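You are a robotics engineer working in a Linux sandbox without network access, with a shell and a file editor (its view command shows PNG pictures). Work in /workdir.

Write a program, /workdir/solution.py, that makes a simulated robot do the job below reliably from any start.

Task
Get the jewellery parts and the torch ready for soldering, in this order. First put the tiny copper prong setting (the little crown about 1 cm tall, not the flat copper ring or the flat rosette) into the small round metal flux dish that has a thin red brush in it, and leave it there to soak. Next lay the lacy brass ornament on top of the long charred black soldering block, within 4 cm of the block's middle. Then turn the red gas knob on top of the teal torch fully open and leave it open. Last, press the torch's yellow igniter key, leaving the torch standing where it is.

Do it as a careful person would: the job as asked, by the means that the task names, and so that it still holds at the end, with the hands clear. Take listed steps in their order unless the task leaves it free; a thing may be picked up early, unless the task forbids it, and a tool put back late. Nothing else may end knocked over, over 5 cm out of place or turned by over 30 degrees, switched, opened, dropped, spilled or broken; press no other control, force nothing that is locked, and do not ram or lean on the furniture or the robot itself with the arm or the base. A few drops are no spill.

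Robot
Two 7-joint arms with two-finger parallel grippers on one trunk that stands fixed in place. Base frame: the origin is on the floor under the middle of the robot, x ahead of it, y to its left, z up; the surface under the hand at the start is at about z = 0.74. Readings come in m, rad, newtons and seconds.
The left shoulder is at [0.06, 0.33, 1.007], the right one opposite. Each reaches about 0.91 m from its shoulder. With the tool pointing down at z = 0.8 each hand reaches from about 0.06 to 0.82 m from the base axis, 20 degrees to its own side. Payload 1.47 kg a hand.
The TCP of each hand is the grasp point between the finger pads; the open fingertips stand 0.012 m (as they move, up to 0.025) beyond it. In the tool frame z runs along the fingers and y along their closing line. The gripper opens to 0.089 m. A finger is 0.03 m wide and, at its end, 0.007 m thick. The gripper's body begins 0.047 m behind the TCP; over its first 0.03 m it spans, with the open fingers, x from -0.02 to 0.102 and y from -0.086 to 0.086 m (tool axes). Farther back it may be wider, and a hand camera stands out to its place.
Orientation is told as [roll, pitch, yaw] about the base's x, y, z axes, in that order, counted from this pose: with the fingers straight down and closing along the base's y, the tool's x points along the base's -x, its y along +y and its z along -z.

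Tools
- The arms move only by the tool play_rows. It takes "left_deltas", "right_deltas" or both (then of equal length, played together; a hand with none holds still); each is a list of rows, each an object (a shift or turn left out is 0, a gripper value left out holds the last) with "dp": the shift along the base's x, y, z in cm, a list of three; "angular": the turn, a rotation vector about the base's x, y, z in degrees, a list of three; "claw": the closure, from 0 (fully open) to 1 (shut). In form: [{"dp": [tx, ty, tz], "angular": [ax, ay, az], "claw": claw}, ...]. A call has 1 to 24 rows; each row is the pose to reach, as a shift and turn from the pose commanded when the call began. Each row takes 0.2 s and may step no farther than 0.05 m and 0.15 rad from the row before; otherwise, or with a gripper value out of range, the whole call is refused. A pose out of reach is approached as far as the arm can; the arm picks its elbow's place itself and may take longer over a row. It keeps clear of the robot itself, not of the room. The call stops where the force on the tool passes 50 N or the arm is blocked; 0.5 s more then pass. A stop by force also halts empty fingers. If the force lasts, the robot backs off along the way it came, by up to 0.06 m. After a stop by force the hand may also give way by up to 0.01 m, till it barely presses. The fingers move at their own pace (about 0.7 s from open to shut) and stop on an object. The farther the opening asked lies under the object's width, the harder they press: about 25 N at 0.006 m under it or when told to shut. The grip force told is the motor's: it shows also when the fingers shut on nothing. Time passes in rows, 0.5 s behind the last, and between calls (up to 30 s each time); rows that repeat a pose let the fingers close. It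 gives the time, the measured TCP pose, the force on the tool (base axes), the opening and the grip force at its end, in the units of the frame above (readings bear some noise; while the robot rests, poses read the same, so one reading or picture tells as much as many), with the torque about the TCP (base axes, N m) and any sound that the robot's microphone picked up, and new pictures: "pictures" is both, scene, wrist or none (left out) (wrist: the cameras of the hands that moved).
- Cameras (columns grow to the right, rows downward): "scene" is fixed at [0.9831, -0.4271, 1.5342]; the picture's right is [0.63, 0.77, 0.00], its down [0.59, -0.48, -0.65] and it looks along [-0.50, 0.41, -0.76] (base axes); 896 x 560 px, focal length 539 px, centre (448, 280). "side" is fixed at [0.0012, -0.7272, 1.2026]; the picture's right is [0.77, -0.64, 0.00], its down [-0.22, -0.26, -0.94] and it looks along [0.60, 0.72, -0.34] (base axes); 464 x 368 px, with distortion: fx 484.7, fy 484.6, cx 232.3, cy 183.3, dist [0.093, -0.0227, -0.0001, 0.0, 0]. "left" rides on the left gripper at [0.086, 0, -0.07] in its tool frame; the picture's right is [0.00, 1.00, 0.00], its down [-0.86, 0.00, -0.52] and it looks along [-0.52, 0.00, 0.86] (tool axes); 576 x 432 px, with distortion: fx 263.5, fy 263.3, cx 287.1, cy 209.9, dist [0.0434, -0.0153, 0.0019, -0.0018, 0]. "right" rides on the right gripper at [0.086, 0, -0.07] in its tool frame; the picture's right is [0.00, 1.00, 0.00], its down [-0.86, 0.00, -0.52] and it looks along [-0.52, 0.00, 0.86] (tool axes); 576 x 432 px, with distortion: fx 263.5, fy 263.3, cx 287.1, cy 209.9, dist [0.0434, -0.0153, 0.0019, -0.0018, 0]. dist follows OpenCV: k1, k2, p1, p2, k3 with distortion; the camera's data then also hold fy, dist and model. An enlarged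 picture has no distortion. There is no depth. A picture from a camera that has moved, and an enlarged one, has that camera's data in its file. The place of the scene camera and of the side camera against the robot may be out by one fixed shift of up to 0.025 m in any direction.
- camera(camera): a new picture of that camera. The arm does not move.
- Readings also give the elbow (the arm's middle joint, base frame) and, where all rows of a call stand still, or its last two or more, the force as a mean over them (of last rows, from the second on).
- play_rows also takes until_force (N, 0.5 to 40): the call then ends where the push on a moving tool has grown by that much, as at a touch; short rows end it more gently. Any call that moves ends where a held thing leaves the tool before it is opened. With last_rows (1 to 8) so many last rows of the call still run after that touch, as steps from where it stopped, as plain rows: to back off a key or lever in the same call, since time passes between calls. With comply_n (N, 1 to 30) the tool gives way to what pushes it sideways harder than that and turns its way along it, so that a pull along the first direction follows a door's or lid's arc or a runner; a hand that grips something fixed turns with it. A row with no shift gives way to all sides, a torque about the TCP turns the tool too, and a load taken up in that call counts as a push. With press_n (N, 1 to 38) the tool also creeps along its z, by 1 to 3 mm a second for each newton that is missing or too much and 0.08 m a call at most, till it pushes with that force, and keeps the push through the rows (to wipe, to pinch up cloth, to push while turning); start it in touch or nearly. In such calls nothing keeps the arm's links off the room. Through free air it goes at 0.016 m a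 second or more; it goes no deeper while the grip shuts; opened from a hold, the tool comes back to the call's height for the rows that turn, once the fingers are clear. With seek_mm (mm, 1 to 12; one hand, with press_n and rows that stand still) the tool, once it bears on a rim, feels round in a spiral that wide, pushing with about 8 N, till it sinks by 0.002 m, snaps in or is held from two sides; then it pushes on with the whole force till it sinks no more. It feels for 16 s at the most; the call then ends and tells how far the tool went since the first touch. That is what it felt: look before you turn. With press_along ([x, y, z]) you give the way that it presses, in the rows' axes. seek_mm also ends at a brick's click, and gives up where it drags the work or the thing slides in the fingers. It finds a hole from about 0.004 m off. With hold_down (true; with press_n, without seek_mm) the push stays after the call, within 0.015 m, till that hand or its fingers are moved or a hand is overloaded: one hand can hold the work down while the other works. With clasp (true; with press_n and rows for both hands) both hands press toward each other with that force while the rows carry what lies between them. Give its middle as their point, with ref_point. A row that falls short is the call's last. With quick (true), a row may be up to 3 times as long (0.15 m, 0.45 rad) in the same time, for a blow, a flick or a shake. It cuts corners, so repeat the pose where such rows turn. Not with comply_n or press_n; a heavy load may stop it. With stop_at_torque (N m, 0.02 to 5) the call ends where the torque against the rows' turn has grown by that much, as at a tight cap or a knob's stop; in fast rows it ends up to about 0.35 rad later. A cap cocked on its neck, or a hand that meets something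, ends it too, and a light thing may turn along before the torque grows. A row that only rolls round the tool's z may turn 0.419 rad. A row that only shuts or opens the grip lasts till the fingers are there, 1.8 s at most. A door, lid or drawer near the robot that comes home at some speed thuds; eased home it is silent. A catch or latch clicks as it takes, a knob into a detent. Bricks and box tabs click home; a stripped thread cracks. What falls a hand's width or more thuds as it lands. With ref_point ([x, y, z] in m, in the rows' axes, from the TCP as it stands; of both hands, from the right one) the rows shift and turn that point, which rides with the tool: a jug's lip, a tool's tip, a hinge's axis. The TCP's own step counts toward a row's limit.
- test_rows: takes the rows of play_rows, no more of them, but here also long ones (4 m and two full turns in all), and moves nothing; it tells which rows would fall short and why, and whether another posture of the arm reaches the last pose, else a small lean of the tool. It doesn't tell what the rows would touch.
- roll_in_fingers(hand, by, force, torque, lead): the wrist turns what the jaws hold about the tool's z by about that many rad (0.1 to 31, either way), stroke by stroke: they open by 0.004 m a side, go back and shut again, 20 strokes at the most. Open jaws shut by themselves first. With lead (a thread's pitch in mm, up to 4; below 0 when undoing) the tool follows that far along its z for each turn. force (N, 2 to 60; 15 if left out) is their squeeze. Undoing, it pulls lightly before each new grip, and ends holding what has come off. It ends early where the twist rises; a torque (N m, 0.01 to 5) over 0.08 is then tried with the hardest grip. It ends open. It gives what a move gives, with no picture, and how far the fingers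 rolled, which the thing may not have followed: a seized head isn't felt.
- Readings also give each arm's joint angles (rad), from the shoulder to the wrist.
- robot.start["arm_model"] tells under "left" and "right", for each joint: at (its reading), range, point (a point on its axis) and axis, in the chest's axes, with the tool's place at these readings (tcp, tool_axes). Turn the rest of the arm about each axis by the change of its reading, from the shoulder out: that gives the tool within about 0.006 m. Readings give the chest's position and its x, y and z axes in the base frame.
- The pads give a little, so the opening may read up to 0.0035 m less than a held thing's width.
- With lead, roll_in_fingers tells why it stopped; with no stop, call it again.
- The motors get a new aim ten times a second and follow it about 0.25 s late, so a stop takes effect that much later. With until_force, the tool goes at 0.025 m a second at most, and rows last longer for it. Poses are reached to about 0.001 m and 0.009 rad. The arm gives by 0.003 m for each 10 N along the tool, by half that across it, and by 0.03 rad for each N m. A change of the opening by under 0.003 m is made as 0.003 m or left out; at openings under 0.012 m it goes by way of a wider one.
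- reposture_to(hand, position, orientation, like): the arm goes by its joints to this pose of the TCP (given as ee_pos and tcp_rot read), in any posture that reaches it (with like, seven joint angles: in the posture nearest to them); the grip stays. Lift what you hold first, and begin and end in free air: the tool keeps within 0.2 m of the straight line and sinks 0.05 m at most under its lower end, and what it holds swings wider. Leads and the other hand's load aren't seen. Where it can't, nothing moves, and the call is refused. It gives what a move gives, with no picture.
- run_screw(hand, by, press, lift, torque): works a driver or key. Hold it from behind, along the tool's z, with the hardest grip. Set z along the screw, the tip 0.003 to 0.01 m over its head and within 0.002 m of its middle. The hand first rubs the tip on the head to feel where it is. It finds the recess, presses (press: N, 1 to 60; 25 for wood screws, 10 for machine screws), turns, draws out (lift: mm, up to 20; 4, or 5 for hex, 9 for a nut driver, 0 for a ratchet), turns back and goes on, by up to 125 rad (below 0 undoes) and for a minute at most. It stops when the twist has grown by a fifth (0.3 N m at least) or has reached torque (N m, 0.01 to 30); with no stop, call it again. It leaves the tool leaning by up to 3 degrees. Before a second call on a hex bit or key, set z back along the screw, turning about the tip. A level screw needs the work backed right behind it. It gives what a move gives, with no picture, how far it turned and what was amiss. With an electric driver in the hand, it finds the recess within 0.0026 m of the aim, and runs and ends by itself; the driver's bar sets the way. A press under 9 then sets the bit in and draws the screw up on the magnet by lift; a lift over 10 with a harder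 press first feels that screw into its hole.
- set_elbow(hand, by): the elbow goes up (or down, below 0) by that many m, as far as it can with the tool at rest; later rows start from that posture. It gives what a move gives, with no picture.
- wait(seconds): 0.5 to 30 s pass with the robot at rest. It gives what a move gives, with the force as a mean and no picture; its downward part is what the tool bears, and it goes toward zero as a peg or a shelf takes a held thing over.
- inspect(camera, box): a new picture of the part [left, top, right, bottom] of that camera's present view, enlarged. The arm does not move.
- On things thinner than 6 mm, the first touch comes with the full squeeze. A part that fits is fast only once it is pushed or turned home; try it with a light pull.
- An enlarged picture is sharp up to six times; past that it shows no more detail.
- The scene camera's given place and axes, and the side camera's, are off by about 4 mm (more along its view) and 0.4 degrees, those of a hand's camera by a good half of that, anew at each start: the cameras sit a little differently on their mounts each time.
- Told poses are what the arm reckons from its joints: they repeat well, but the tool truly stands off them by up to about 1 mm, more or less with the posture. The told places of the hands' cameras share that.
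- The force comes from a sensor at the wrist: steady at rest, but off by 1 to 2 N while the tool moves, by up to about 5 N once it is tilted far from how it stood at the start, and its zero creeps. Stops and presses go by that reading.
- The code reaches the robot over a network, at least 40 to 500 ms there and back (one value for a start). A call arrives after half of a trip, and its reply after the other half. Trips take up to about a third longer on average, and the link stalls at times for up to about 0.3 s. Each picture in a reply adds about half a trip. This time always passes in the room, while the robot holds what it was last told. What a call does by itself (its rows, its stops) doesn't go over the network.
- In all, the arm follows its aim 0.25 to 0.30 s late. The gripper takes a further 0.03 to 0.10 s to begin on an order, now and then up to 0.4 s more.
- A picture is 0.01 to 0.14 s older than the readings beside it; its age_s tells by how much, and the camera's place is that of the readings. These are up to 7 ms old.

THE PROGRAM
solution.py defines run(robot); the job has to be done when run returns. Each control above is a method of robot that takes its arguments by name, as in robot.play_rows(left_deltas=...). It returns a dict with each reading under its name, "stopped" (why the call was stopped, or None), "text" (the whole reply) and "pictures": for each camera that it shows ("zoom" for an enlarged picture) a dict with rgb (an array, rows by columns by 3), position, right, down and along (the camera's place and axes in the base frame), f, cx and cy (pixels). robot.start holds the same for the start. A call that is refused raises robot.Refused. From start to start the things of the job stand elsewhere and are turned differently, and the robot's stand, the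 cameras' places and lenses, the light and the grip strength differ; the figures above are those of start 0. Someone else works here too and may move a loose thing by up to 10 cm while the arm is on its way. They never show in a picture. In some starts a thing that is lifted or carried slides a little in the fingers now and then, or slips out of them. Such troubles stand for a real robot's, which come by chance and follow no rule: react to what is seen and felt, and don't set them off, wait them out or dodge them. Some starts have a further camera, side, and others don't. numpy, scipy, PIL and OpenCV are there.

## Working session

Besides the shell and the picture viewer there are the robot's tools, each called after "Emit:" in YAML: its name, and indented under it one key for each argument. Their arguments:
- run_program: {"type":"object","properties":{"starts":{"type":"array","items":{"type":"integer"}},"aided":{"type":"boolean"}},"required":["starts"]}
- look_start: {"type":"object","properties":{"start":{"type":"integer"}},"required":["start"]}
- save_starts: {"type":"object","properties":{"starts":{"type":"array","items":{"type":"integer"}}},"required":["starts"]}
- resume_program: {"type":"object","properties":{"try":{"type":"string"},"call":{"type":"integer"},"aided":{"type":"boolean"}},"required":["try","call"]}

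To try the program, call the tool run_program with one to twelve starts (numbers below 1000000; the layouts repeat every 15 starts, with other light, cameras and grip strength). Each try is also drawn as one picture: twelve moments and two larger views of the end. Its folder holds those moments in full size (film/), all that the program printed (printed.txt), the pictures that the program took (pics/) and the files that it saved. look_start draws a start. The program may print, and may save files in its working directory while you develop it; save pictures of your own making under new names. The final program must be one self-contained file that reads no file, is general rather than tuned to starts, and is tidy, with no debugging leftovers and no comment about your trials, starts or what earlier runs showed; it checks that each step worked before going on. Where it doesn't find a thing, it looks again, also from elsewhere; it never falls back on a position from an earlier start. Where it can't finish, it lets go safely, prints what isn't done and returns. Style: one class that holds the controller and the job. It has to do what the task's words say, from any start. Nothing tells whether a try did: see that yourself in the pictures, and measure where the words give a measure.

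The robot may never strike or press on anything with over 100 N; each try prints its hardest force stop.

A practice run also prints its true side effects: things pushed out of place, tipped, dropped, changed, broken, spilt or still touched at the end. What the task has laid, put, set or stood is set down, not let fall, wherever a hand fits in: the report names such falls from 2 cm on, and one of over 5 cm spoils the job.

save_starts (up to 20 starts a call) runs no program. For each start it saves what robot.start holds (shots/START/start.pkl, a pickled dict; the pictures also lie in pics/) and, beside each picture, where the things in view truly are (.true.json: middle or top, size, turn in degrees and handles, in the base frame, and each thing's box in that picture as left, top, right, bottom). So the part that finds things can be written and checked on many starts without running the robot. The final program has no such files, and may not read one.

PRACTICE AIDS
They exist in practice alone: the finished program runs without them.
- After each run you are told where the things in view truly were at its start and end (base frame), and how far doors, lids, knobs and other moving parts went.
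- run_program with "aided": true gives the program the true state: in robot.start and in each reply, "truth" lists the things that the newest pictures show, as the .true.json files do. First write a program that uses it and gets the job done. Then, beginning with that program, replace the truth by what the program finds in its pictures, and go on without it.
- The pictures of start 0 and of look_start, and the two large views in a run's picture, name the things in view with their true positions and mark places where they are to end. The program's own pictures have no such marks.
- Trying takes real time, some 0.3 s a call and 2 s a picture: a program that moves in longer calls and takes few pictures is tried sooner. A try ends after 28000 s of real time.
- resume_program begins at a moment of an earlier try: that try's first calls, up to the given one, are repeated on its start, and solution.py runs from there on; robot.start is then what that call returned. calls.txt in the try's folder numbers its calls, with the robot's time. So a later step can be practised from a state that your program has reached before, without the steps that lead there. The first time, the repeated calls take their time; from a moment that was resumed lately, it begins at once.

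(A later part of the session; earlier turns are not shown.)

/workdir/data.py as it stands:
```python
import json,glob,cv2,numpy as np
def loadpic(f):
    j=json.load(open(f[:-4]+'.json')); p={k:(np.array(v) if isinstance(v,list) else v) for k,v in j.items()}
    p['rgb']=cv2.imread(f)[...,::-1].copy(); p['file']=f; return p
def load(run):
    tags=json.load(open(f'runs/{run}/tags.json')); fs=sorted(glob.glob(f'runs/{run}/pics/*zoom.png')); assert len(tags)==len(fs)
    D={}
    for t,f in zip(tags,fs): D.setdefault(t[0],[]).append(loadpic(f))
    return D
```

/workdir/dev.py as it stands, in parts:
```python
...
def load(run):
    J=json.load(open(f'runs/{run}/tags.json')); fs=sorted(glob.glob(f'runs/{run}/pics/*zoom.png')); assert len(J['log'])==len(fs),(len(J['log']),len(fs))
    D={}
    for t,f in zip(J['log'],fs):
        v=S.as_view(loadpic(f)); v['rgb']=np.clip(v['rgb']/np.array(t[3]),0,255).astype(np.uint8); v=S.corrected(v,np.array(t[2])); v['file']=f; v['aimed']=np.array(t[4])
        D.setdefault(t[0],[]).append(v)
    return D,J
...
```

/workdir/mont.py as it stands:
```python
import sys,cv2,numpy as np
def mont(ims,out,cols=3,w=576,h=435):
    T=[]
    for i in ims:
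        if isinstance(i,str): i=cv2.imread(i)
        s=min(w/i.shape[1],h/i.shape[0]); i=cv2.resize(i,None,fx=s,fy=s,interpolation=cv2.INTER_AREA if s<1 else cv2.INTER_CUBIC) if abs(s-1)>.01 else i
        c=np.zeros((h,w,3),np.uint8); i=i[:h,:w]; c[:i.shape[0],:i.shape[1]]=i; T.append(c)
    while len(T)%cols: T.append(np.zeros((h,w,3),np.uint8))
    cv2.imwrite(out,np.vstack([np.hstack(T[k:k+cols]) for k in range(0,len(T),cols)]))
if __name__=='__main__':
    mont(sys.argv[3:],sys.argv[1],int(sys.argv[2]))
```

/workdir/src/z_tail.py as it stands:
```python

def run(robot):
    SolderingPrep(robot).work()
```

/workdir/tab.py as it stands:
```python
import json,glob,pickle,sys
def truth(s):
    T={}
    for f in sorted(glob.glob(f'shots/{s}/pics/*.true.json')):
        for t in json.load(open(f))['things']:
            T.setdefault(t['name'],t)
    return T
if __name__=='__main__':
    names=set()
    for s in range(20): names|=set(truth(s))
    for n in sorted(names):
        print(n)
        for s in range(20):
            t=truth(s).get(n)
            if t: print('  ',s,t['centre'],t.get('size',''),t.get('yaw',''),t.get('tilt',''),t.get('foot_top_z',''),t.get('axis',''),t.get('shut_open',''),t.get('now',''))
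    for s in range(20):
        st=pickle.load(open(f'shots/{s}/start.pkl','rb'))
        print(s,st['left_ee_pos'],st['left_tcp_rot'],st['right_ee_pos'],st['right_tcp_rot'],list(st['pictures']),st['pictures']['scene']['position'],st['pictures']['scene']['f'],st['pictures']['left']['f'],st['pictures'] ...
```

Emit:
run_program:
  starts: [31,32,33,34,36,38]

```text
start 31: the program ran to its end; ended at 361 s after 213 calls; force stops 0; side effects: none; picture: runs/012_start31/film.png
truly, at the start (base frame, m): copper prong setting middle [0.449, -0.012, 0.744], turned -108.0 degrees; flux dish middle [0.29, 0.064, 0.755], turned -90.0 degrees; brass filigree ornament middle [0.653, -0.26, 0.749], turned -98.0 degrees; charred soldering block middle [0.386, 0.218, 0.761], turned -90.0 degrees; torch gas knob middle [0.52, 0.04, 0.901], turned to 0.0 degrees (shut 0.0, open 120.0); torch igniter key middle [0.493, 0.04, 0.871], slid to -0.0 (shut 0.0, open 0.005); lid middle [0.712, -0.057, 1.053], turned -90.0 degrees; butane torch middle [0.535, 0.04, 0.818], turned -90.0 degrees; dapping punch middle [0.484, -0.169, 0.75], turned -90.0 degrees; brass rod middle [0.502, -0.129, 0.741], turned -90.0 degrees; pumice stone middle [0.46, -0.214, 0.748], turned -70.0 degrees; clay crucible middle [0.405, -0.232, 0.754], turned -98.0 degrees; bright copper wire middle [0.391, -0.189, 0.741], turned -90.0 degrees; fine copper wire middle [0.526, -0.092, 0.742], turned -90.0 degrees; jump ring middle [0.365, -0.102, 0.74], turned -90.0 degrees; fine copper wire middle [0.52, -0.081, 0.741], turned -90.0 degrees
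truly, at the end (base frame, m): copper prong setting middle [0.29, 0.056, 0.759], turned -81.0 degrees; flux dish middle [0.29, 0.064, 0.755], turned -90.0 degrees; brass filigree ornament middle [0.39, 0.223, 0.782], turned -90.0 degrees; charred soldering block middle [0.386, 0.218, 0.761], turned -90.0 degrees; torch gas knob middle [0.524, 0.038, 0.901], turned to 119.8 degrees (shut 0.0, open 120.0); torch igniter key middle [0.497, 0.034, 0.871], slid to -0.0 (shut 0.0, open 0.005); phone middle [0.383, -0.481, 0.794], turned -132.0 degrees; phone stand middle [0.36, -0.458, 0.77], turned -132.0 degrees; small plastic disc middle [0.31, -0.409, 0.742], turned -90.0 degrees; brass shanked ball burr middle [0.329, -0.337, 0.742], turned -90.0 degrees; balled tissue middle [0.429, -0.4, 0.749]; red wire coil middle [0.41, -0.341, 0.759], turned -90.0 degrees; brass sheet middle [0.398, -0.344, 0.74], turned -90.0 degrees; rusty chasing punch middle [0.344, -0.292, 0.746], turned -90.0 degrees; brass sheet middle [0.431, -0.332, 0.74], turned -90.0 degrees; clay crucible middle [0.405, -0.232, 0.754], turned -98.0 degrees
truly, parts that move: torch gas knob turns from 0 (shut) to 120 (open) degrees: 0 at the start, 0 to 120 on the way, 119.8 at the end; torch igniter key slides from 0 (shut) to 5 (open) mm: -0 at the start, -0 to 5 on the way, -0 at the end; soldering tweezers leaf turns from 0 (shut) to 2 (open) degrees: -0 at the start, -0 to -0 on the way, -0 at the end; chain nose pliers handle turns from 0 (shut) to 35 (open) degrees: 0 at the start, 0 to 0 on the way, 0 at the end; blue lined tool drawer slides from 0 (shut) to 330 (open) mm: 0 at the start, 0 to 0 on the way, 0 at the end
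  121 c68 L dish r 0.98 [0.2875 0.0645 0.7407] 100
  130 c76 L setting r 0.76 [ 0.4469 -0.012   0.7427] 73
  148 c81 lower [   0.45    -0.003    0.77  -107.       0.   ] over -0.0046 touch F -0.3
  150 c83 grip 0.003 -> 0.0112
  165 c89 lower [  0.288   0.065   0.781 -80.454   0.   ] over 0.0043 touch F -0.3
  184 c102 L dish l 0.96 [0.2905 0.064  0.7367] 106
  191 c110 L setting l 0.79 [0.2907 0.0562 0.7527] 10
  209 c120 L block r 0.81 [0.3885 0.221  0.7741] 100
  221 c128 L ornament r 0.98 [ 0.6535 -0.252   0.7367] -100
  236 c132 lower [   0.658   -0.249    0.765 -145.301    0.   ] over 0.0042 touch F -0.2
  238 c134 grip 0.032 -> 0.0489
  253 c139 lower [   0.391    0.231    0.811 -124.843    0.   ] over -0.0031 touch F 0.2
  272 c152 L block l 0.80 [0.3883 0.2223 0.7719] 99
  279 c160 L ornament l 0.97 [0.3914 0.2313 0.7687] -92
  288 c168 L torch l 0.91 [0.521  0.04   0.7367] 179 open=1
  296 c172 lower [0.521 0.04  0.92  0.    0.   ] over -0.0001  F -0.6
  298 c173 grip 0.016 -> 0.0216
  316 c184 L torch l 0.95 [0.5225 0.037  0.7387] -173 open=121
  322 c192 L torch l 0.96 [0.523  0.037  0.7367] -173 open=121
  337 c198 ['heard: click'] w 0.048
  352 c209 L torch l 0.93 [0.5245 0.0375 0.7387] -173 open=121

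start 32: the program ran to its end; ended at 480 s after 302 calls; force stops 0; side effects: none; picture: runs/012_start32/film.png
truly, at the start (base frame, m): copper prong setting middle [0.574, -0.05, 0.744], turned -144.0 degrees; flux dish middle [0.39, 0.064, 0.755], turned -90.0 degrees; brass filigree ornament middle [0.753, -0.26, 0.749], turned -98.0 degrees; charred soldering block middle [0.486, 0.218, 0.761], turned -90.0 degrees; torch gas knob middle [0.62, 0.04, 0.901], turned to 0.0 degrees (shut 0.0, open 120.0); torch igniter key middle [0.593, 0.04, 0.871], slid to -0.0 (shut 0.0, open 0.005); flux brush middle [0.387, 0.086, 0.768], turned -91.0 degrees; sooted clay tile middle [0.439, 0.224, 0.744], turned -90.0 degrees; round wooden block middle [0.453, 0.025, 0.781], turned -90.0 degrees; broken black tile middle [0.537, 0.248, 0.744], turned -90.0 degrees; butane torch middle [0.635, 0.04, 0.818], turned -90.0 degrees; chain nose pliers handle middle [0.384, -0.117, 0.745], turned to 0.0 degrees (shut 0.0, open 35.0); chain nose pliers middle [0.412, -0.116, 0.745], turned -90.0 degrees; bent copper strip middle [0.446, -0.149, 0.74], turned -90.0 degrees; copper halo ring middle [0.385, -0.028, 0.741], turned -90.0 degrees; steel binding wire middle [0.441, -0.06, 0.74], turned -90.0 degrees
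truly, at the end (base frame, m): copper prong setting middle [0.397, 0.058, 0.762], turned 88.0 degrees; flux dish middle [0.386, 0.06, 0.755], turned -90.0 degrees; brass filigree ornament middle [0.753, -0.26, 0.749], turned -98.0 degrees; charred soldering block middle [0.486, 0.218, 0.761], turned -90.0 degrees; torch gas knob middle [0.62, 0.04, 0.901], turned to 0.0 degrees (shut 0.0, open 120.0); torch igniter key middle [0.593, 0.04, 0.871], slid to -0.0 (shut 0.0, open 0.005); phone middle [0.483, -0.481, 0.794], turned -132.0 degrees; small plastic disc middle [0.41, -0.409, 0.742], turned -90.0 degrees; phone stand middle [0.46, -0.458, 0.77], turned -132.0 degrees; brass shanked ball burr middle [0.429, -0.337, 0.742], turned -90.0 degrees; rusty chasing punch middle [0.444, -0.292, 0.746], turned -90.0 degrees; fine copper wire middle [0.449, -0.292, 0.74], turned -90.0 degrees; fine copper wire middle [0.451, -0.289, 0.74], turned -90.0 degrees
truly, parts that move: torch gas knob turns from 0 (shut) to 120 (open) degrees: 0 at the start, 0 to 0 on the way, 0 at the end; torch igniter key slides from 0 (shut) to 5 (open) mm: -0 at the start, -0 to -0 on the way, -0 at the end; chain nose pliers handle turns from 0 (shut) to 35 (open) degrees: 0 at the start, 0 to 0 on the way, 0 at the end; soldering tweezers leaf turns from 0 (shut) to 2 (open) degrees: -0 at the start, -0 to -0 on the way, -0 at the end; blue lined tool drawer slides from 0 (shut) to 330 (open) mm: 0 at the start, 0 to 0 on the way, 0 at the end; steel tweezers leaf turns from 0 (shut) to 5 (open) degrees: -0 at the start, -0 to -0 on the way, -0 at the end
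  109 c68 L dish r 0.99 [0.3875 0.065  0.7357] 101
  117 c76 L setting r 0.63 [ 0.5721 -0.0492  0.7377] 37
  133 c81 lower [   0.577   -0.046    0.765 -143.       0.   ] over 0.0027 touch F 0.7
  149 c94 L dish r 0.98 [0.3875 0.065  0.7357] 100
  183 c120 L setting l 0.71 [0.5028 0.0031 0.7357] 40 pics 39-51
  199 c124 lower [  0.509  -0.004   0.763 130.      0.   ] over 0.0023 touch F 0.6
  201 c126 grip 0.003 -> 0.0111
  215 c133 lower [ 0.384  0.056  0.783 10.024  0.   ] over 0.0054 touch F 0.6
  224 c144 L dish l 0.96 [0.387  0.0605 0.7357] 108
Stopped because the setting was not found. Not done: put the prong setting into the flux dish; lay the ornament on the soldering block; open the gas knob; press the igniter key

start 33: the program ran to its end; ended at 467 s after 255 calls; force stops 0; side effects: none; picture: runs/012_start33/film.png
truly, at the start (base frame, m): copper prong setting middle [0.461, 0.012, 0.744], turned -76.0 degrees; flux dish middle [0.34, 0.064, 0.755], turned -90.0 degrees; brass filigree ornament middle [0.703, -0.26, 0.749], turned -98.0 degrees; charred soldering block middle [0.436, 0.218, 0.761], turned -90.0 degrees; torch gas knob middle [0.57, 0.04, 0.901], turned to 0.0 degrees (shut 0.0, open 120.0); torch igniter key middle [0.543, 0.04, 0.871], slid to -0.0 (shut 0.0, open 0.005); flux brush middle [0.337, 0.086, 0.768], turned -91.0 degrees; round wooden block middle [0.403, 0.025, 0.781], turned -90.0 degrees; sooted clay tile middle [0.389, 0.224, 0.744], turned -90.0 degrees; butane torch middle [0.585, 0.04, 0.818], turned -90.0 degrees; chain nose pliers middle [0.362, -0.116, 0.745], turned -90.0 degrees; chain nose pliers handle middle [0.334, -0.117, 0.745], turned to 0.0 degrees (shut 0.0, open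 35.0); bent copper strip middle [0.396, -0.149, 0.74], turned -90.0 degrees; steel binding wire middle [0.391, -0.06, 0.74], turned -90.0 degrees; brass square middle [0.416, -0.194, 0.74], turned -90.0 degrees; bright copper wire middle [0.412, -0.214, 0.742], turned -90.0 degrees
truly, at the end (base frame, m): copper prong setting middle [0.337, 0.057, 0.759], turned 10.0 degrees; flux dish middle [0.343, 0.063, 0.755], turned -90.0 degrees; brass filigree ornament middle [0.441, 0.215, 0.782], turned -79.0 degrees; charred soldering block middle [0.436, 0.218, 0.761], turned -90.0 degrees; torch gas knob middle [0.574, 0.041, 0.901], turned to 119.9 degrees (shut 0.0, open 120.0); torch igniter key middle [0.547, 0.039, 0.871], slid to -0.0 (shut 0.0, open 0.005); phone middle [0.433, -0.481, 0.794], turned -132.0 degrees; small plastic disc middle [0.36, -0.409, 0.742], turned -90.0 degrees; phone stand middle [0.41, -0.458, 0.77], turned -132.0 degrees; brass shanked ball burr middle [0.379, -0.337, 0.742], turned -90.0 degrees; rusty chasing punch middle [0.394, -0.292, 0.746], turned -90.0 degrees; balled tissue middle [0.479, -0.4, 0.749]; red wire coil middle [0.46, -0.341, 0.759], turned -90.0 degrees; brass sheet middle [0.448, -0.344, 0.74], turned -90.0 degrees; brass sheet middle [0.481, -0.332, 0.74], turned -90.0 degrees; sooted clay tile middle [0.389, 0.224, 0.744], turned -90.0 degrees
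truly, parts that move: torch gas knob turns from 0 (shut) to 120 (open) degrees: 0 at the start, 0 to 120 on the way, 119.9 at the end; torch igniter key slides from 0 (shut) to 5 (open) mm: -0 at the start, -0 to 5 on the way, -0 at the end; chain nose pliers handle turns from 0 (shut) to 35 (open) degrees: 0 at the start, 0 to 0 on the way, 0 at the end; soldering tweezers leaf turns from 0 (shut) to 2 (open) degrees: -0 at the start, -0 to -0 on the way, -0 at the end; blue lined tool drawer slides from 0 (shut) to 330 (open) mm: 0 at the start, 0 to 0 on the way, 0 at the end
  137 c70 L dish l 0.98 [0.34   0.065  0.7347] 100
  146 c78 L setting l 0.78 [0.4608 0.0123 0.7387] 13
  159 c82 lower [ 0.47   0.014  0.766 13.     0.   ] over -0.0008 touch F 0.3
  174 c94 L dish l 0.98 [0.34   0.065  0.7347] 99
  216 c120 L setting r 0.75 [ 0.499  -0.0657  0.7367] 3 pics 39-51
  231 c124 lower [  0.499  -0.075   0.764 -87.      0.   ] over 0.0019 touch F 0.2
  234 c126 grip 0.003 -> 0.0112
  249 c132 lower [0.346 0.058 0.781 9.483 0.   ] over 0.0070 touch F 0.5
  270 c145 L dish l 0.98 [0.3435 0.063  0.7347] 98
  279 c153 L setting l 0.82 [0.3369 0.0576 0.7527] 10
  299 c163 L block r 0.82 [0.4409 0.2172 0.7684] 100
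  310 c171 L ornament r 0.96 [ 0.7055 -0.2535  0.7347] -101
  326 c175 lower [   0.713   -0.248    0.763 -145.924    0.   ] over 0.0004  F 2.0
  328 c176 grip 0.032 -> 0.0493
  343 c181 lower [   0.446    0.23     0.798 -125.199    0.   ] over 0.0008 touch F 0.3
  366 c194 L block l 0.82 [0.4393 0.22   0.7706] -80
  374 c202 L ornament l 0.98 [0.4404 0.2234 0.7687] -82
  385 c210 L torch l 0.90 [0.57   0.04   0.7387] 178 open=2
  394 c214 lower [0.57  0.04  0.922 0.    0.   ] over -0.0002  F 0.0
  396 c215 grip 0.016 -> 0.0217
  416 c226 L torch l 0.94 [0.5705 0.041  0.7367] -175 open=121
  424 c234 L torch l 0.95 [0.5705 0.041  0.7367] -175 open=121
  441 c240 ['heard: click'] w 0.0476
  457 c251 L torch l 0.89 [0.5735 0.0415 0.7387] -175 open=120

start 34: the program ran to its end; ended at 349 s after 212 calls; force stops 0; side effects: none; picture: runs/012_start34/film.png
truly, at the start (base frame, m): copper prong setting middle [0.404, 0.005, 0.744], turned -123.0 degrees; flux dish middle [0.389, 0.064, 0.755], turned -90.0 degrees; brass filigree ornament middle [0.753, -0.26, 0.749], turned -98.0 degrees; charred soldering block middle [0.486, 0.218, 0.761], turned -90.0 degrees; torch gas knob middle [0.62, 0.04, 0.901], turned to 0.0 degrees (shut 0.0, open 120.0); torch igniter key middle [0.593, 0.04, 0.871], slid to -0.0 (shut 0.0, open 0.005); sooted clay tile middle [0.439, 0.224, 0.744], turned -90.0 degrees; flux brush middle [0.387, 0.086, 0.768], turned -91.0 degrees; broken black tile middle [0.537, 0.248, 0.744], turned -90.0 degrees; chain nose pliers handle middle [0.384, -0.117, 0.745], turned to 0.0 degrees (shut 0.0, open 35.0); chain nose pliers middle [0.412, -0.116, 0.745], turned -90.0 degrees; round wooden block middle [0.453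, 0.025, 0.781], turned -90.0 degrees; bent copper strip middle [0.447, -0.149, 0.74], turned -90.0 degrees; fine copper wire middle [0.442, -0.233, 0.74], turned -90.0 degrees; bright copper wire middle [0.462, -0.214, 0.742], turned -90.0 degrees; brass square middle [0.466, -0.194, 0.74], turned -90.0 degrees
truly, at the end (base frame, m): copper prong setting middle [0.389, 0.06, 0.759], turned -48.0 degrees; flux dish middle [0.391, 0.06, 0.755], turned -91.0 degrees; brass filigree ornament middle [0.487, 0.219, 0.782], turned -79.0 degrees; charred soldering block middle [0.486, 0.218, 0.761], turned -90.0 degrees; torch gas knob middle [0.622, 0.04, 0.901], turned to 119.4 degrees (shut 0.0, open 120.0); torch igniter key middle [0.595, 0.037, 0.871], slid to -0.0 (shut 0.0, open 0.005); phone middle [0.483, -0.481, 0.794], turned -132.0 degrees; small plastic disc middle [0.41, -0.409, 0.742], turned -90.0 degrees; phone stand middle [0.46, -0.458, 0.77], turned -132.0 degrees; brass shanked ball burr middle [0.429, -0.337, 0.742], turned -90.0 degrees; rusty chasing punch middle [0.444, -0.292, 0.746], turned -90.0 degrees
truly, parts that move: torch gas knob turns from 0 (shut) to 120 (open) degrees: 0 at the start, 0 to 119.4 on the way, 119.4 at the end; torch igniter key slides from 0 (shut) to 5 (open) mm: -0 at the start, -0 to 5 on the way, -0 at the end; chain nose pliers handle turns from 0 (shut) to 35 (open) degrees: 0 at the start, 0 to 0 on the way, 0 at the end; soldering tweezers leaf turns from 0 (shut) to 2 (open) degrees: -0 at the start, -0 to -0 on the way, -0 at the end; blue lined tool drawer slides from 0 (shut) to 330 (open) mm: 0 at the start, 0 to 0 on the way, 0 at the end
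  122 c70 L dish l 0.98 [0.3895 0.0645 0.7387] 100
  128 c78 L setting l 0.77 [0.4037 0.0053 0.7407] 57
  140 c82 lower [ 0.399 -0.002  0.768 57.     0.   ] over -0.0011 touch F 0.1
  143 c84 grip 0.003 -> 0.0112
  155 c90 lower [  0.396   0.055   0.782 130.286   0.   ] over 0.0088 touch F 0.5
  168 c101 L dish l 0.97 [0.3905 0.0605 0.7387] 111
  175 c109 L setting l 0.72 [0.3887 0.0601 0.7547] 43
  193 c119 L block r 0.83 [0.4893 0.2162 0.7757] 99
  203 c127 L ornament r 0.96 [ 0.7555 -0.253   0.7387] -102
  220 c132 lower [   0.764   -0.249    0.767 -154.537    0.   ] over 0.0005  F 1.6
  222 c133 grip 0.032 -> 0.0545
  236 c138 lower [   0.494    0.229    0.804 -133.173    0.   ] over -0.0029 touch F 0.4
  258 c151 L block l 0.81 [0.4884 0.2221 0.7744] 99
  266 c159 L ornament l 0.98 [0.4853 0.2261 0.7707] -81
  275 c167 L torch l 0.91 [0.6195 0.0405 0.7407] 180 open=1
  284 c171 lower [0.619 0.041 0.924 0.    0.   ] over 0.0002  F 0.1
  286 c172 grip 0.016 -> 0.0216
  303 c183 L torch l 0.94 [0.619  0.04   0.7407] -173 open=121
  309 c191 L torch l 0.94 [0.619  0.0405 0.7407] -172 open=120
  325 c197 ['heard: click'] w 0.0476
  340 c208 L torch l 0.88 [0.621  0.0405 0.7407] -173 open=121

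start 36: the program ran to its end; ended at 396 s after 212 calls; force stops 0; side effects: none; picture: runs/012_start36/film.png
truly, at the start (base frame, m): copper prong setting middle [0.455, -0.002, 0.744], turned -34.0 degrees; flux dish middle [0.34, 0.064, 0.755], turned -90.0 degrees; brass filigree ornament middle [0.703, -0.26, 0.749], turned -98.0 degrees; charred soldering block middle [0.436, 0.218, 0.761], turned -90.0 degrees; torch gas knob middle [0.57, 0.04, 0.901], turned to 0.0 degrees (shut 0.0, open 120.0); torch igniter key middle [0.543, 0.04, 0.871], slid to -0.0 (shut 0.0, open 0.005); flux brush middle [0.337, 0.086, 0.768], turned -91.0 degrees; round wooden block middle [0.403, 0.025, 0.781], turned -90.0 degrees; sooted clay tile middle [0.389, 0.224, 0.744], turned -90.0 degrees; chain nose pliers middle [0.362, -0.116, 0.745], turned -90.0 degrees; chain nose pliers handle middle [0.334, -0.117, 0.745], turned to 0.0 degrees (shut 0.0, open 35.0); bent copper strip middle [0.396, -0.149, 0.74], turned -90.0 degrees; brass square middle [0.416, -0.194, 0.74], turned -90.0 degrees; bright copper wire middle [0.412, -0.214, 0.742], turned -90.0 degrees; clay crucible middle [0.455, -0.232, 0.754], turned -98.0 degrees; bright copper wire middle [0.441, -0.189, 0.741], turned -90.0 degrees
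truly, at the end (base frame, m): copper prong setting middle [0.34, 0.061, 0.759], turned -65.0 degrees; flux dish middle [0.341, 0.059, 0.755], turned -89.0 degrees; brass filigree ornament middle [0.439, 0.214, 0.782], turned -79.0 degrees; charred soldering block middle [0.436, 0.218, 0.761], turned -90.0 degrees; torch gas knob middle [0.571, 0.04, 0.901], turned to 120.0 degrees (shut 0.0, open 120.0); torch igniter key middle [0.544, 0.037, 0.871], slid to -0.0 (shut 0.0, open 0.005); phone middle [0.433, -0.481, 0.794], turned -132.0 degrees; small plastic disc middle [0.36, -0.409, 0.742], turned -90.0 degrees; phone stand middle [0.41, -0.458, 0.77], turned -132.0 degrees; brass shanked ball burr middle [0.379, -0.337, 0.742], turned -90.0 degrees; rusty chasing punch middle [0.394, -0.292, 0.746], turned -90.0 degrees; balled tissue middle [0.479, -0.4, 0.749]; red wire coil middle [0.46, -0.341, 0.759], turned -90.0 degrees; brass sheet middle [0.448, -0.344, 0.74], turned -90.0 degrees; brass sheet middle [0.481, -0.332, 0.74], turned -90.0 degrees
truly, parts that move: torch gas knob turns from 0 (shut) to 120 (open) degrees: 0 at the start, 0 to 120 on the way, 120 at the end; torch igniter key slides from 0 (shut) to 5 (open) mm: -0 at the start, -0 to 5 on the way, -0 at the end; chain nose pliers handle turns from 0 (shut) to 35 (open) degrees: 0 at the start, 0 to 0 on the way, 0 at the end; soldering tweezers leaf turns from 0 (shut) to 2 (open) degrees: -0 at the start, -0 to -0 on the way, -0 at the end; blue lined tool drawer slides from 0 (shut) to 330 (open) mm: 0 at the start, 0 to 0 on the way, 0 at the end
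  134 c68 L dish r 0.99 [0.341  0.0645 0.7382] 100
  144 c76 L setting r 0.74 [ 0.4563 -0.0022  0.7402] 57
  158 c80 lower [  0.464  -0.007   0.768 -33.      0.   ] over -0.0020 touch F 0.1
  160 c82 grip 0.003 -> 0.0112
  173 c88 lower [  0.344   0.054   0.781 -64.988   0.   ] over 0.0092 touch F 0.0
  193 c101 L dish l 0.99 [0.3395 0.059  0.7362] 102
  202 c109 L setting l 0.77 [0.339  0.0606 0.7522] 24
  222 c119 L block r 0.82 [0.4395 0.218  0.7743] -80
  236 c127 L ornament r 0.97 [ 0.706  -0.2525  0.7382] -101
  253 c132 lower [   0.714   -0.248    0.766 -146.465    0.   ] over -0.0002  F -0.4
  256 c133 grip 0.032 -> 0.0491
  272 c138 lower [   0.444    0.231    0.802 -125.227    0.   ] over -0.0023 touch F 0.3
  294 c151 L block l 0.80 [0.4392 0.218  0.7704] -81
  302 c159 L ornament l 0.99 [0.4372 0.2217 0.7682] -81
  314 c167 L torch l 0.90 [0.5685 0.0395 0.7382] 179 open=1
  323 c171 lower [0.568 0.04  0.922 0.    0.   ] over 0.0000  F -0.5
  325 c172 grip 0.016 -> 0.0216
  345 c183 L torch l 0.96 [0.567  0.0395 0.7382] -173 open=121
  353 c191 L torch l 0.96 [0.567  0.0395 0.7382] -173 open=121
  370 c197 ['heard: click'] w 0.0476
  386 c208 L torch l 0.91 [0.5695 0.04   0.7382] -173 open=121

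start 38: the program ran to its end; ended at 454 s after 238 calls; force stops 0; side effects: none; picture: runs/012_start38/film.png
truly, at the start (base frame, m): copper prong setting middle [0.571, -0.035, 0.744], turned -85.0 degrees; flux dish middle [0.39, 0.064, 0.755], turned -90.0 degrees; brass filigree ornament middle [0.753, -0.26, 0.749], turned -98.0 degrees; charred soldering block middle [0.486, 0.218, 0.761], turned -90.0 degrees; torch gas knob middle [0.62, 0.04, 0.901], turned to 0.0 degrees (shut 0.0, open 120.0); torch igniter key middle [0.593, 0.04, 0.871], slid to -0.0 (shut 0.0, open 0.005); fine copper wire middle [0.442, -0.233, 0.74], turned -90.0 degrees; clay crucible middle [0.505, -0.232, 0.754], turned -98.0 degrees; bright copper wire middle [0.462, -0.214, 0.742], turned -90.0 degrees; thick copper wire middle [0.472, -0.219, 0.741], turned -90.0 degrees; brass square middle [0.466, -0.194, 0.74], turned -90.0 degrees; chain nose pliers middle [0.412, -0.116, 0.745], turned -90.0 degrees; rusty chasing punch middle [0.444, -0.292, 0.746], turned -90.0 degrees; bent copper strip middle [0.446, -0.149, 0.74], turned -90.0 degrees; bright copper wire middle [0.491, -0.189, 0.741], turned -90.0 degrees; chain nose pliers handle middle [0.384, -0.117, 0.745], turned to 0.0 degrees (shut 0.0, open 35.0)
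truly, at the end (base frame, m): copper prong setting middle [0.39, 0.059, 0.759], turned -65.0 degrees; flux dish middle [0.391, 0.06, 0.755], turned -90.0 degrees; brass filigree ornament middle [0.49, 0.214, 0.782], turned -73.0 degrees; charred soldering block middle [0.486, 0.218, 0.761], turned -90.0 degrees; torch gas knob middle [0.621, 0.039, 0.901], turned to 120.0 degrees (shut 0.0, open 120.0); torch igniter key middle [0.595, 0.036, 0.871], slid to -0.0 (shut 0.0, open 0.005); phone middle [0.483, -0.481, 0.794], turned -132.0 degrees; small plastic disc middle [0.41, -0.409, 0.742], turned -90.0 degrees; phone stand middle [0.46, -0.458, 0.77], turned -132.0 degrees; brass shanked ball burr middle [0.429, -0.337, 0.742], turned -90.0 degrees; rusty chasing punch middle [0.444, -0.292, 0.746], turned -90.0 degrees
truly, parts that move: torch gas knob turns from 0 (shut) to 120 (open) degrees: 0 at the start, 0 to 120 on the way, 120 at the end; torch igniter key slides from 0 (shut) to 5 (open) mm: -0 at the start, -0 to 5 on the way, -0 at the end; chain nose pliers handle turns from 0 (shut) to 35 (open) degrees: 0 at the start, 0 to 0 on the way, 0 at the end; soldering tweezers leaf turns from 0 (shut) to 2 (open) degrees: -0 at the start, -0 to -0 on the way, -0 at the end; blue lined tool drawer slides from 0 (shut) to 330 (open) mm: 0 at the start, 0 to 0 on the way, 0 at the end
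  133 c68 L dish r 0.98 [0.3905 0.065  0.7392] 99
  143 c76 L setting r 0.75 [ 0.5721 -0.0347  0.7412] 6
  160 c81 lower [  0.573  -0.044   0.769 -84.      0.   ] over -0.0008 touch F 0.1
  163 c83 grip 0.003 -> 0.0112
  176 c89 lower [  0.393   0.055   0.783 -65.783   0.   ] over 0.0063 touch F 0.0
  197 c102 L dish l 0.64 [0.39   0.06   0.7392] 109
  206 c110 L setting l 0.77 [0.3906 0.0584 0.7492] 23
  229 c120 L block r 0.82 [0.4897 0.2181 0.7747] -80
  240 c128 L ornament r 0.95 [ 0.756  -0.252   0.7392] -102
  257 c133 lower [   0.764   -0.248    0.767 -154.412    0.   ] over -0.0003  F -0.1
  259 c134 grip 0.032 -> 0.0568
  276 c145 L block r 0.83 [0.4911 0.2168 0.7749] -80
  288 c153 L ornament r 0.95 [ 0.752  -0.2505  0.7392] -102
  305 c158 lower [   0.76    -0.246    0.767 -146.834    0.   ] over 0.0000  F 0.0
  307 c159 grip 0.032 -> 0.0491
  323 c164 lower [   0.495    0.23     0.803 -125.3      0.   ] over -0.0008 touch F -0.1
  348 c177 L block l 0.58 [0.4915 0.2125 0.7704] -81
  356 c185 L ornament l 0.99 [0.4881 0.2207 0.7672] -76
  368 c193 L torch l 0.86 [0.6195 0.0395 0.7392] 179 open=1
  378 c197 lower [0.62  0.039 0.923 0.    0.   ] over -0.0000  F -0.4
  380 c198 grip 0.016 -> 0.0216
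  400 c209 L torch l 0.93 [0.619  0.038  0.7392] -173 open=121
  409 c217 L torch l 0.93 [0.619  0.0385 0.7392] -172 open=120
  426 c223 ['heard: click'] w 0.0476
  443 c234 L torch l 0.87 [0.6205 0.0385 0.7392] -173 open=120
```

View /workdir/runs/012_start32/film.png

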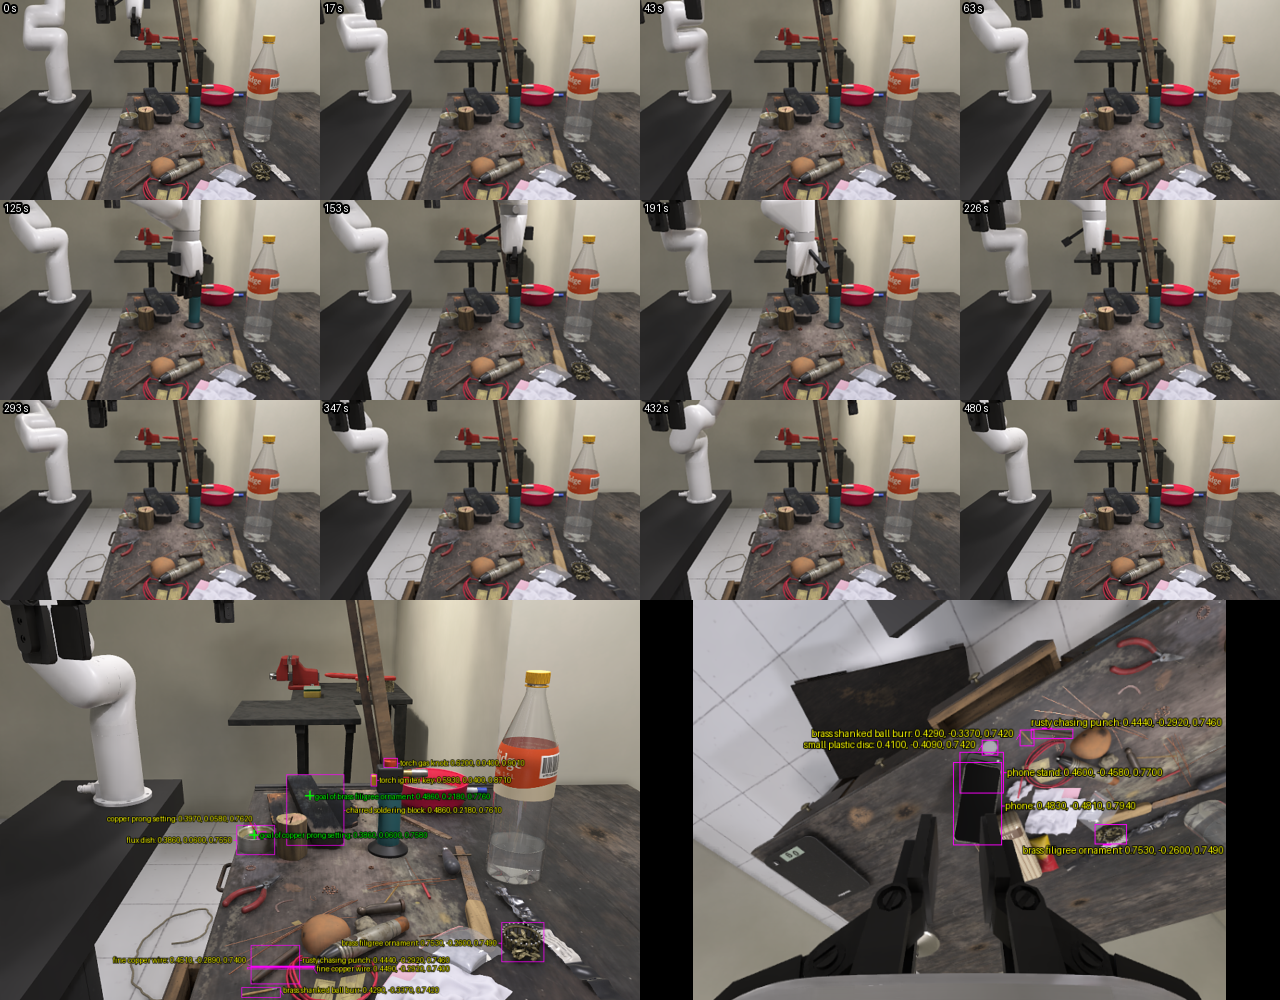

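```bash
cd /workdir && cat dev.py t7.py && python3 -c "
import json
J=json.load(open('runs/012_start32/tags.json'))
import itertools
print([(k,len(list(g))) for k,g in itertools.groupby(J['log'],key=lambda l:l[0])])"
```

```text
import json,glob,cv2,numpy as np,importlib,sys,os,pickle,time
from data import loadpic
from mont import mont
def build():
    src=''.join(open(f).read() for f in sorted(glob.glob('src/[a-f]_*.py'))+['src/z_tail.py']); open('main.py','w').write(src); return src
build()
import main
S=main.SolderingPrep
def blank(top=0.74):
    b=S.__new__(S); b.top=top; b.points=np.empty((0,3)); b.tiles=[]; b.tumbled=False; return b
def load(run):
    J=json.load(open(f'runs/{run}/tags.json')); fs=sorted(glob.glob(f'runs/{run}/pics/*zoom.png')); assert len(J['log'])==len(fs),(len(J['log']),len(fs))
    D={}
    for t,f in zip(J['log'],fs):
        v=S.as_view(loadpic(f)); v['rgb']=np.clip(v['rgb']/np.array(t[3]),0,255).astype(np.uint8); v=S.corrected(v,np.array(t[2])); v['file']=f; v['aimed']=np.array(t[4])
        D.setdefault(t[0],[]).append(v)
    return D,J
def hmap(P,top,box=(0.2,1.0,-0.5,0.5),cell=0.002,hi=0.1):
    n=(round((box[1]-box[0])/cell),round((box[3]-box[2])/cell)); H=np.full(n,-1.)
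    i=((P[:,0]-box[0])/cell).astype(int); j=((P[:,1]-box[2])/cell).astype(int); k=(i>=0)&(i<n[0])&(j>=0)&(j<n[1])
    np.maximum.at(H,(i[k],j[k]),P[k,2]-top)
    im=cv2.applyColorMap((np.sqrt(np.clip((H+0.003)/hi,0,1))*255).astype(np.uint8),cv2.COLORMAP_TURBO); im[H==-1]=0; im[H>0.2]=255
    return im
RUNS=['009_start16']+['010_start%d'%s for s in(19,21,22,23,25,29)]
from tab import truth as _t
def tru(run,name):
    s=int(run.split('start')[1])%15; return _t(s).get(name) or _t(s+15)[name]
def surveyed(run):
    D,J=load(run); b=blank()
    for t in D:
        if t.startswith('survey'):
            b.update_map(D[t],min(.74+(0.42 if t=='survey0' else 0.2),D[t][0]['at'][2]-.1))
            if t!='survey0': b.tiles.append(D[t])
    b.top=J['top']; return b,D
from dev import *
ims=[]
for r in RUNS:
    b,D=surveyed(r)
    for name,n,off in(('setting','copper prong setting',[0,0]),('ornament','brass filigree ornament',[0,0.008])):
        c=np.array(tru(r,n)['centre']); c[2]=b.top; c[:2]+=off
        b.update_map(D[name],0.9); x=b.find(name,D[name],c,0.04)[0]; x.update(name=name,hand='right')
        t0=time.time(); pose=b.plan_grasp(x,[]); g=main.GRIPS[name]
        def draw(at,pose,ground,op):
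            P=b.points; im=hmap(P,ground,(at[0]-.06,at[0]+.06,at[1]-.06,at[1]+.06),0.001,0.06); im=cv2.resize(im,None,fx=2.5,fy=2.5,interpolation=cv2.INTER_NEAREST)
            R=b.upright(pose[3])
            for s in(1,-1):
                for hx,t in((.015,.0075),(.009,.014)):
                    q=np.array([[hx,s*op/2,0],[hx,s*(op/2+t),0],[-hx,s*(op/2+t),0],[-hx,s*op/2,0]])@R.T+pose[:3]
                    cv2.polylines(im,[((q-at)[:,1::-1]*2500+150).astype(np.int32)],True,(255,255,255),1)
            return im
        print(r,name,pose.round(3),round(b.crowding('right',pose,g['width'],g['open'],b.obstacles(x['at'],x['at'][2]+.004,g['radius']))),round(time.time()-t0,1))
        ims.append(draw(x['at'],pose,x['at'][2],g['open']))
        if name=='setting':
            b.held=dict(name=name,hand='right',offset=(x['at']-pose[:3])@b.upright(pose[3]),turn=0); b.aim={'right':pose}
            c=np.array(tru(r,'flux dish')['centre']); c[2]=b.top; b.update_map(D['dish'],0.9); d=b.find('dish',D['dish'],c,0.04)[0]; d['name']='dish'
            p2=b.plan_release(d); print('    dish',p2.round(3),round(d['yaw']),round(b.crowding('right',p2,.011,.018,b.obstacles(d['at'],d['at'][2]+.021))))
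            ims.append(draw(d['at'],p2,d['at'][2],0.018))
mont(ims,'v/a.png',6,300,300)
ims=[]
for r in (RUNS[0],RUNS[4],RUNS[1]):
    b,D=surveyed(r); c=np.array(tru(r,'copper prong setting')['centre']); c[2]=b.top
    b.update_map(D['setting'],0.9); x=b.find('setting',D['setting'],c,0.04)[0]; x.update(name='setting',hand='right'); at=x['at']
    O=b.obstacles(at,at[2]+.004,.011)
    for yaw in b.yaws('right',at,x['yaw'],90):
        print(r,round(yaw),[round(b.crowding('right',b.pose_at('right',at+o*b.heading(yaw)+[0,0,.0025],yaw,.011),.011,.022,O)) for o in(-.009,0,.009)])
    im=hmap(b.points,at[2],(at[0]-.15,at[0]+.15,at[1]-.15,at[1]+.15),0.002,0.2); im=cv2.resize(im,None,fx=4,fy=4,interpolation=cv2.INTER_NEAREST)
    pose=b.plan_grasp(x,[]); R=b.upright(pose[3])
    for x0,x1,y in((-.015,.015,.045),(-.01,.01,.061),(-.038,.038,.052),(-.055,.105,.02)):
        q=np.array([[x0,-y,0],[x0,y,0],[x1,y,0],[x1,-y,0]])@R.T+pose[:3]
        cv2.polylines(im,[((q-at)[:,1::-1]*2000+300).astype(np.int32)],True,(255,255,255),1)
    ims.append(im)
mont(ims,'v/b.png',3,600,600)
[('survey0', 4), ('calleft', 3), ('survey7', 4), ('survey11', 4), ('calright', 3), ('survey18', 4), ('survey22', 4), ('dish26', 4), ('setting30', 4), ('hoversetting34', 1), ('dish35', 4), ('setting39', 4), ('setting43', 4), ('setting47', 4), ('hoversetting51', 1), ('hoverdish52', 1), ('dish53', 4), ('setting57', 4), ('setting61', 4), ('setting65', 4), ('setting69', 4), ('setting73', 4), ('setting77', 4), ('setting81', 4), ('setting85', 4), ('setting89', 4), ('setting93', 4), ('setting97', 4), ('setting101', 4), ('setting105', 4), ('setting109', 4), ('setting113', 4), ('setting117', 4), ('setting121', 4)]
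```

```bash
cd /workdir && cat > t8.py <<'E'
from dev import *
D,J=load('012_start32')
ims=[v['rgb'][...,::-1] for t in('setting30','hoversetting34','dish53','setting57') for v in D[t][:2 if t!='setting57' else 4]]
mont(ims,'v/a.png',3,576,432)
E
python3 t8.py
```

```text
(no output)
```

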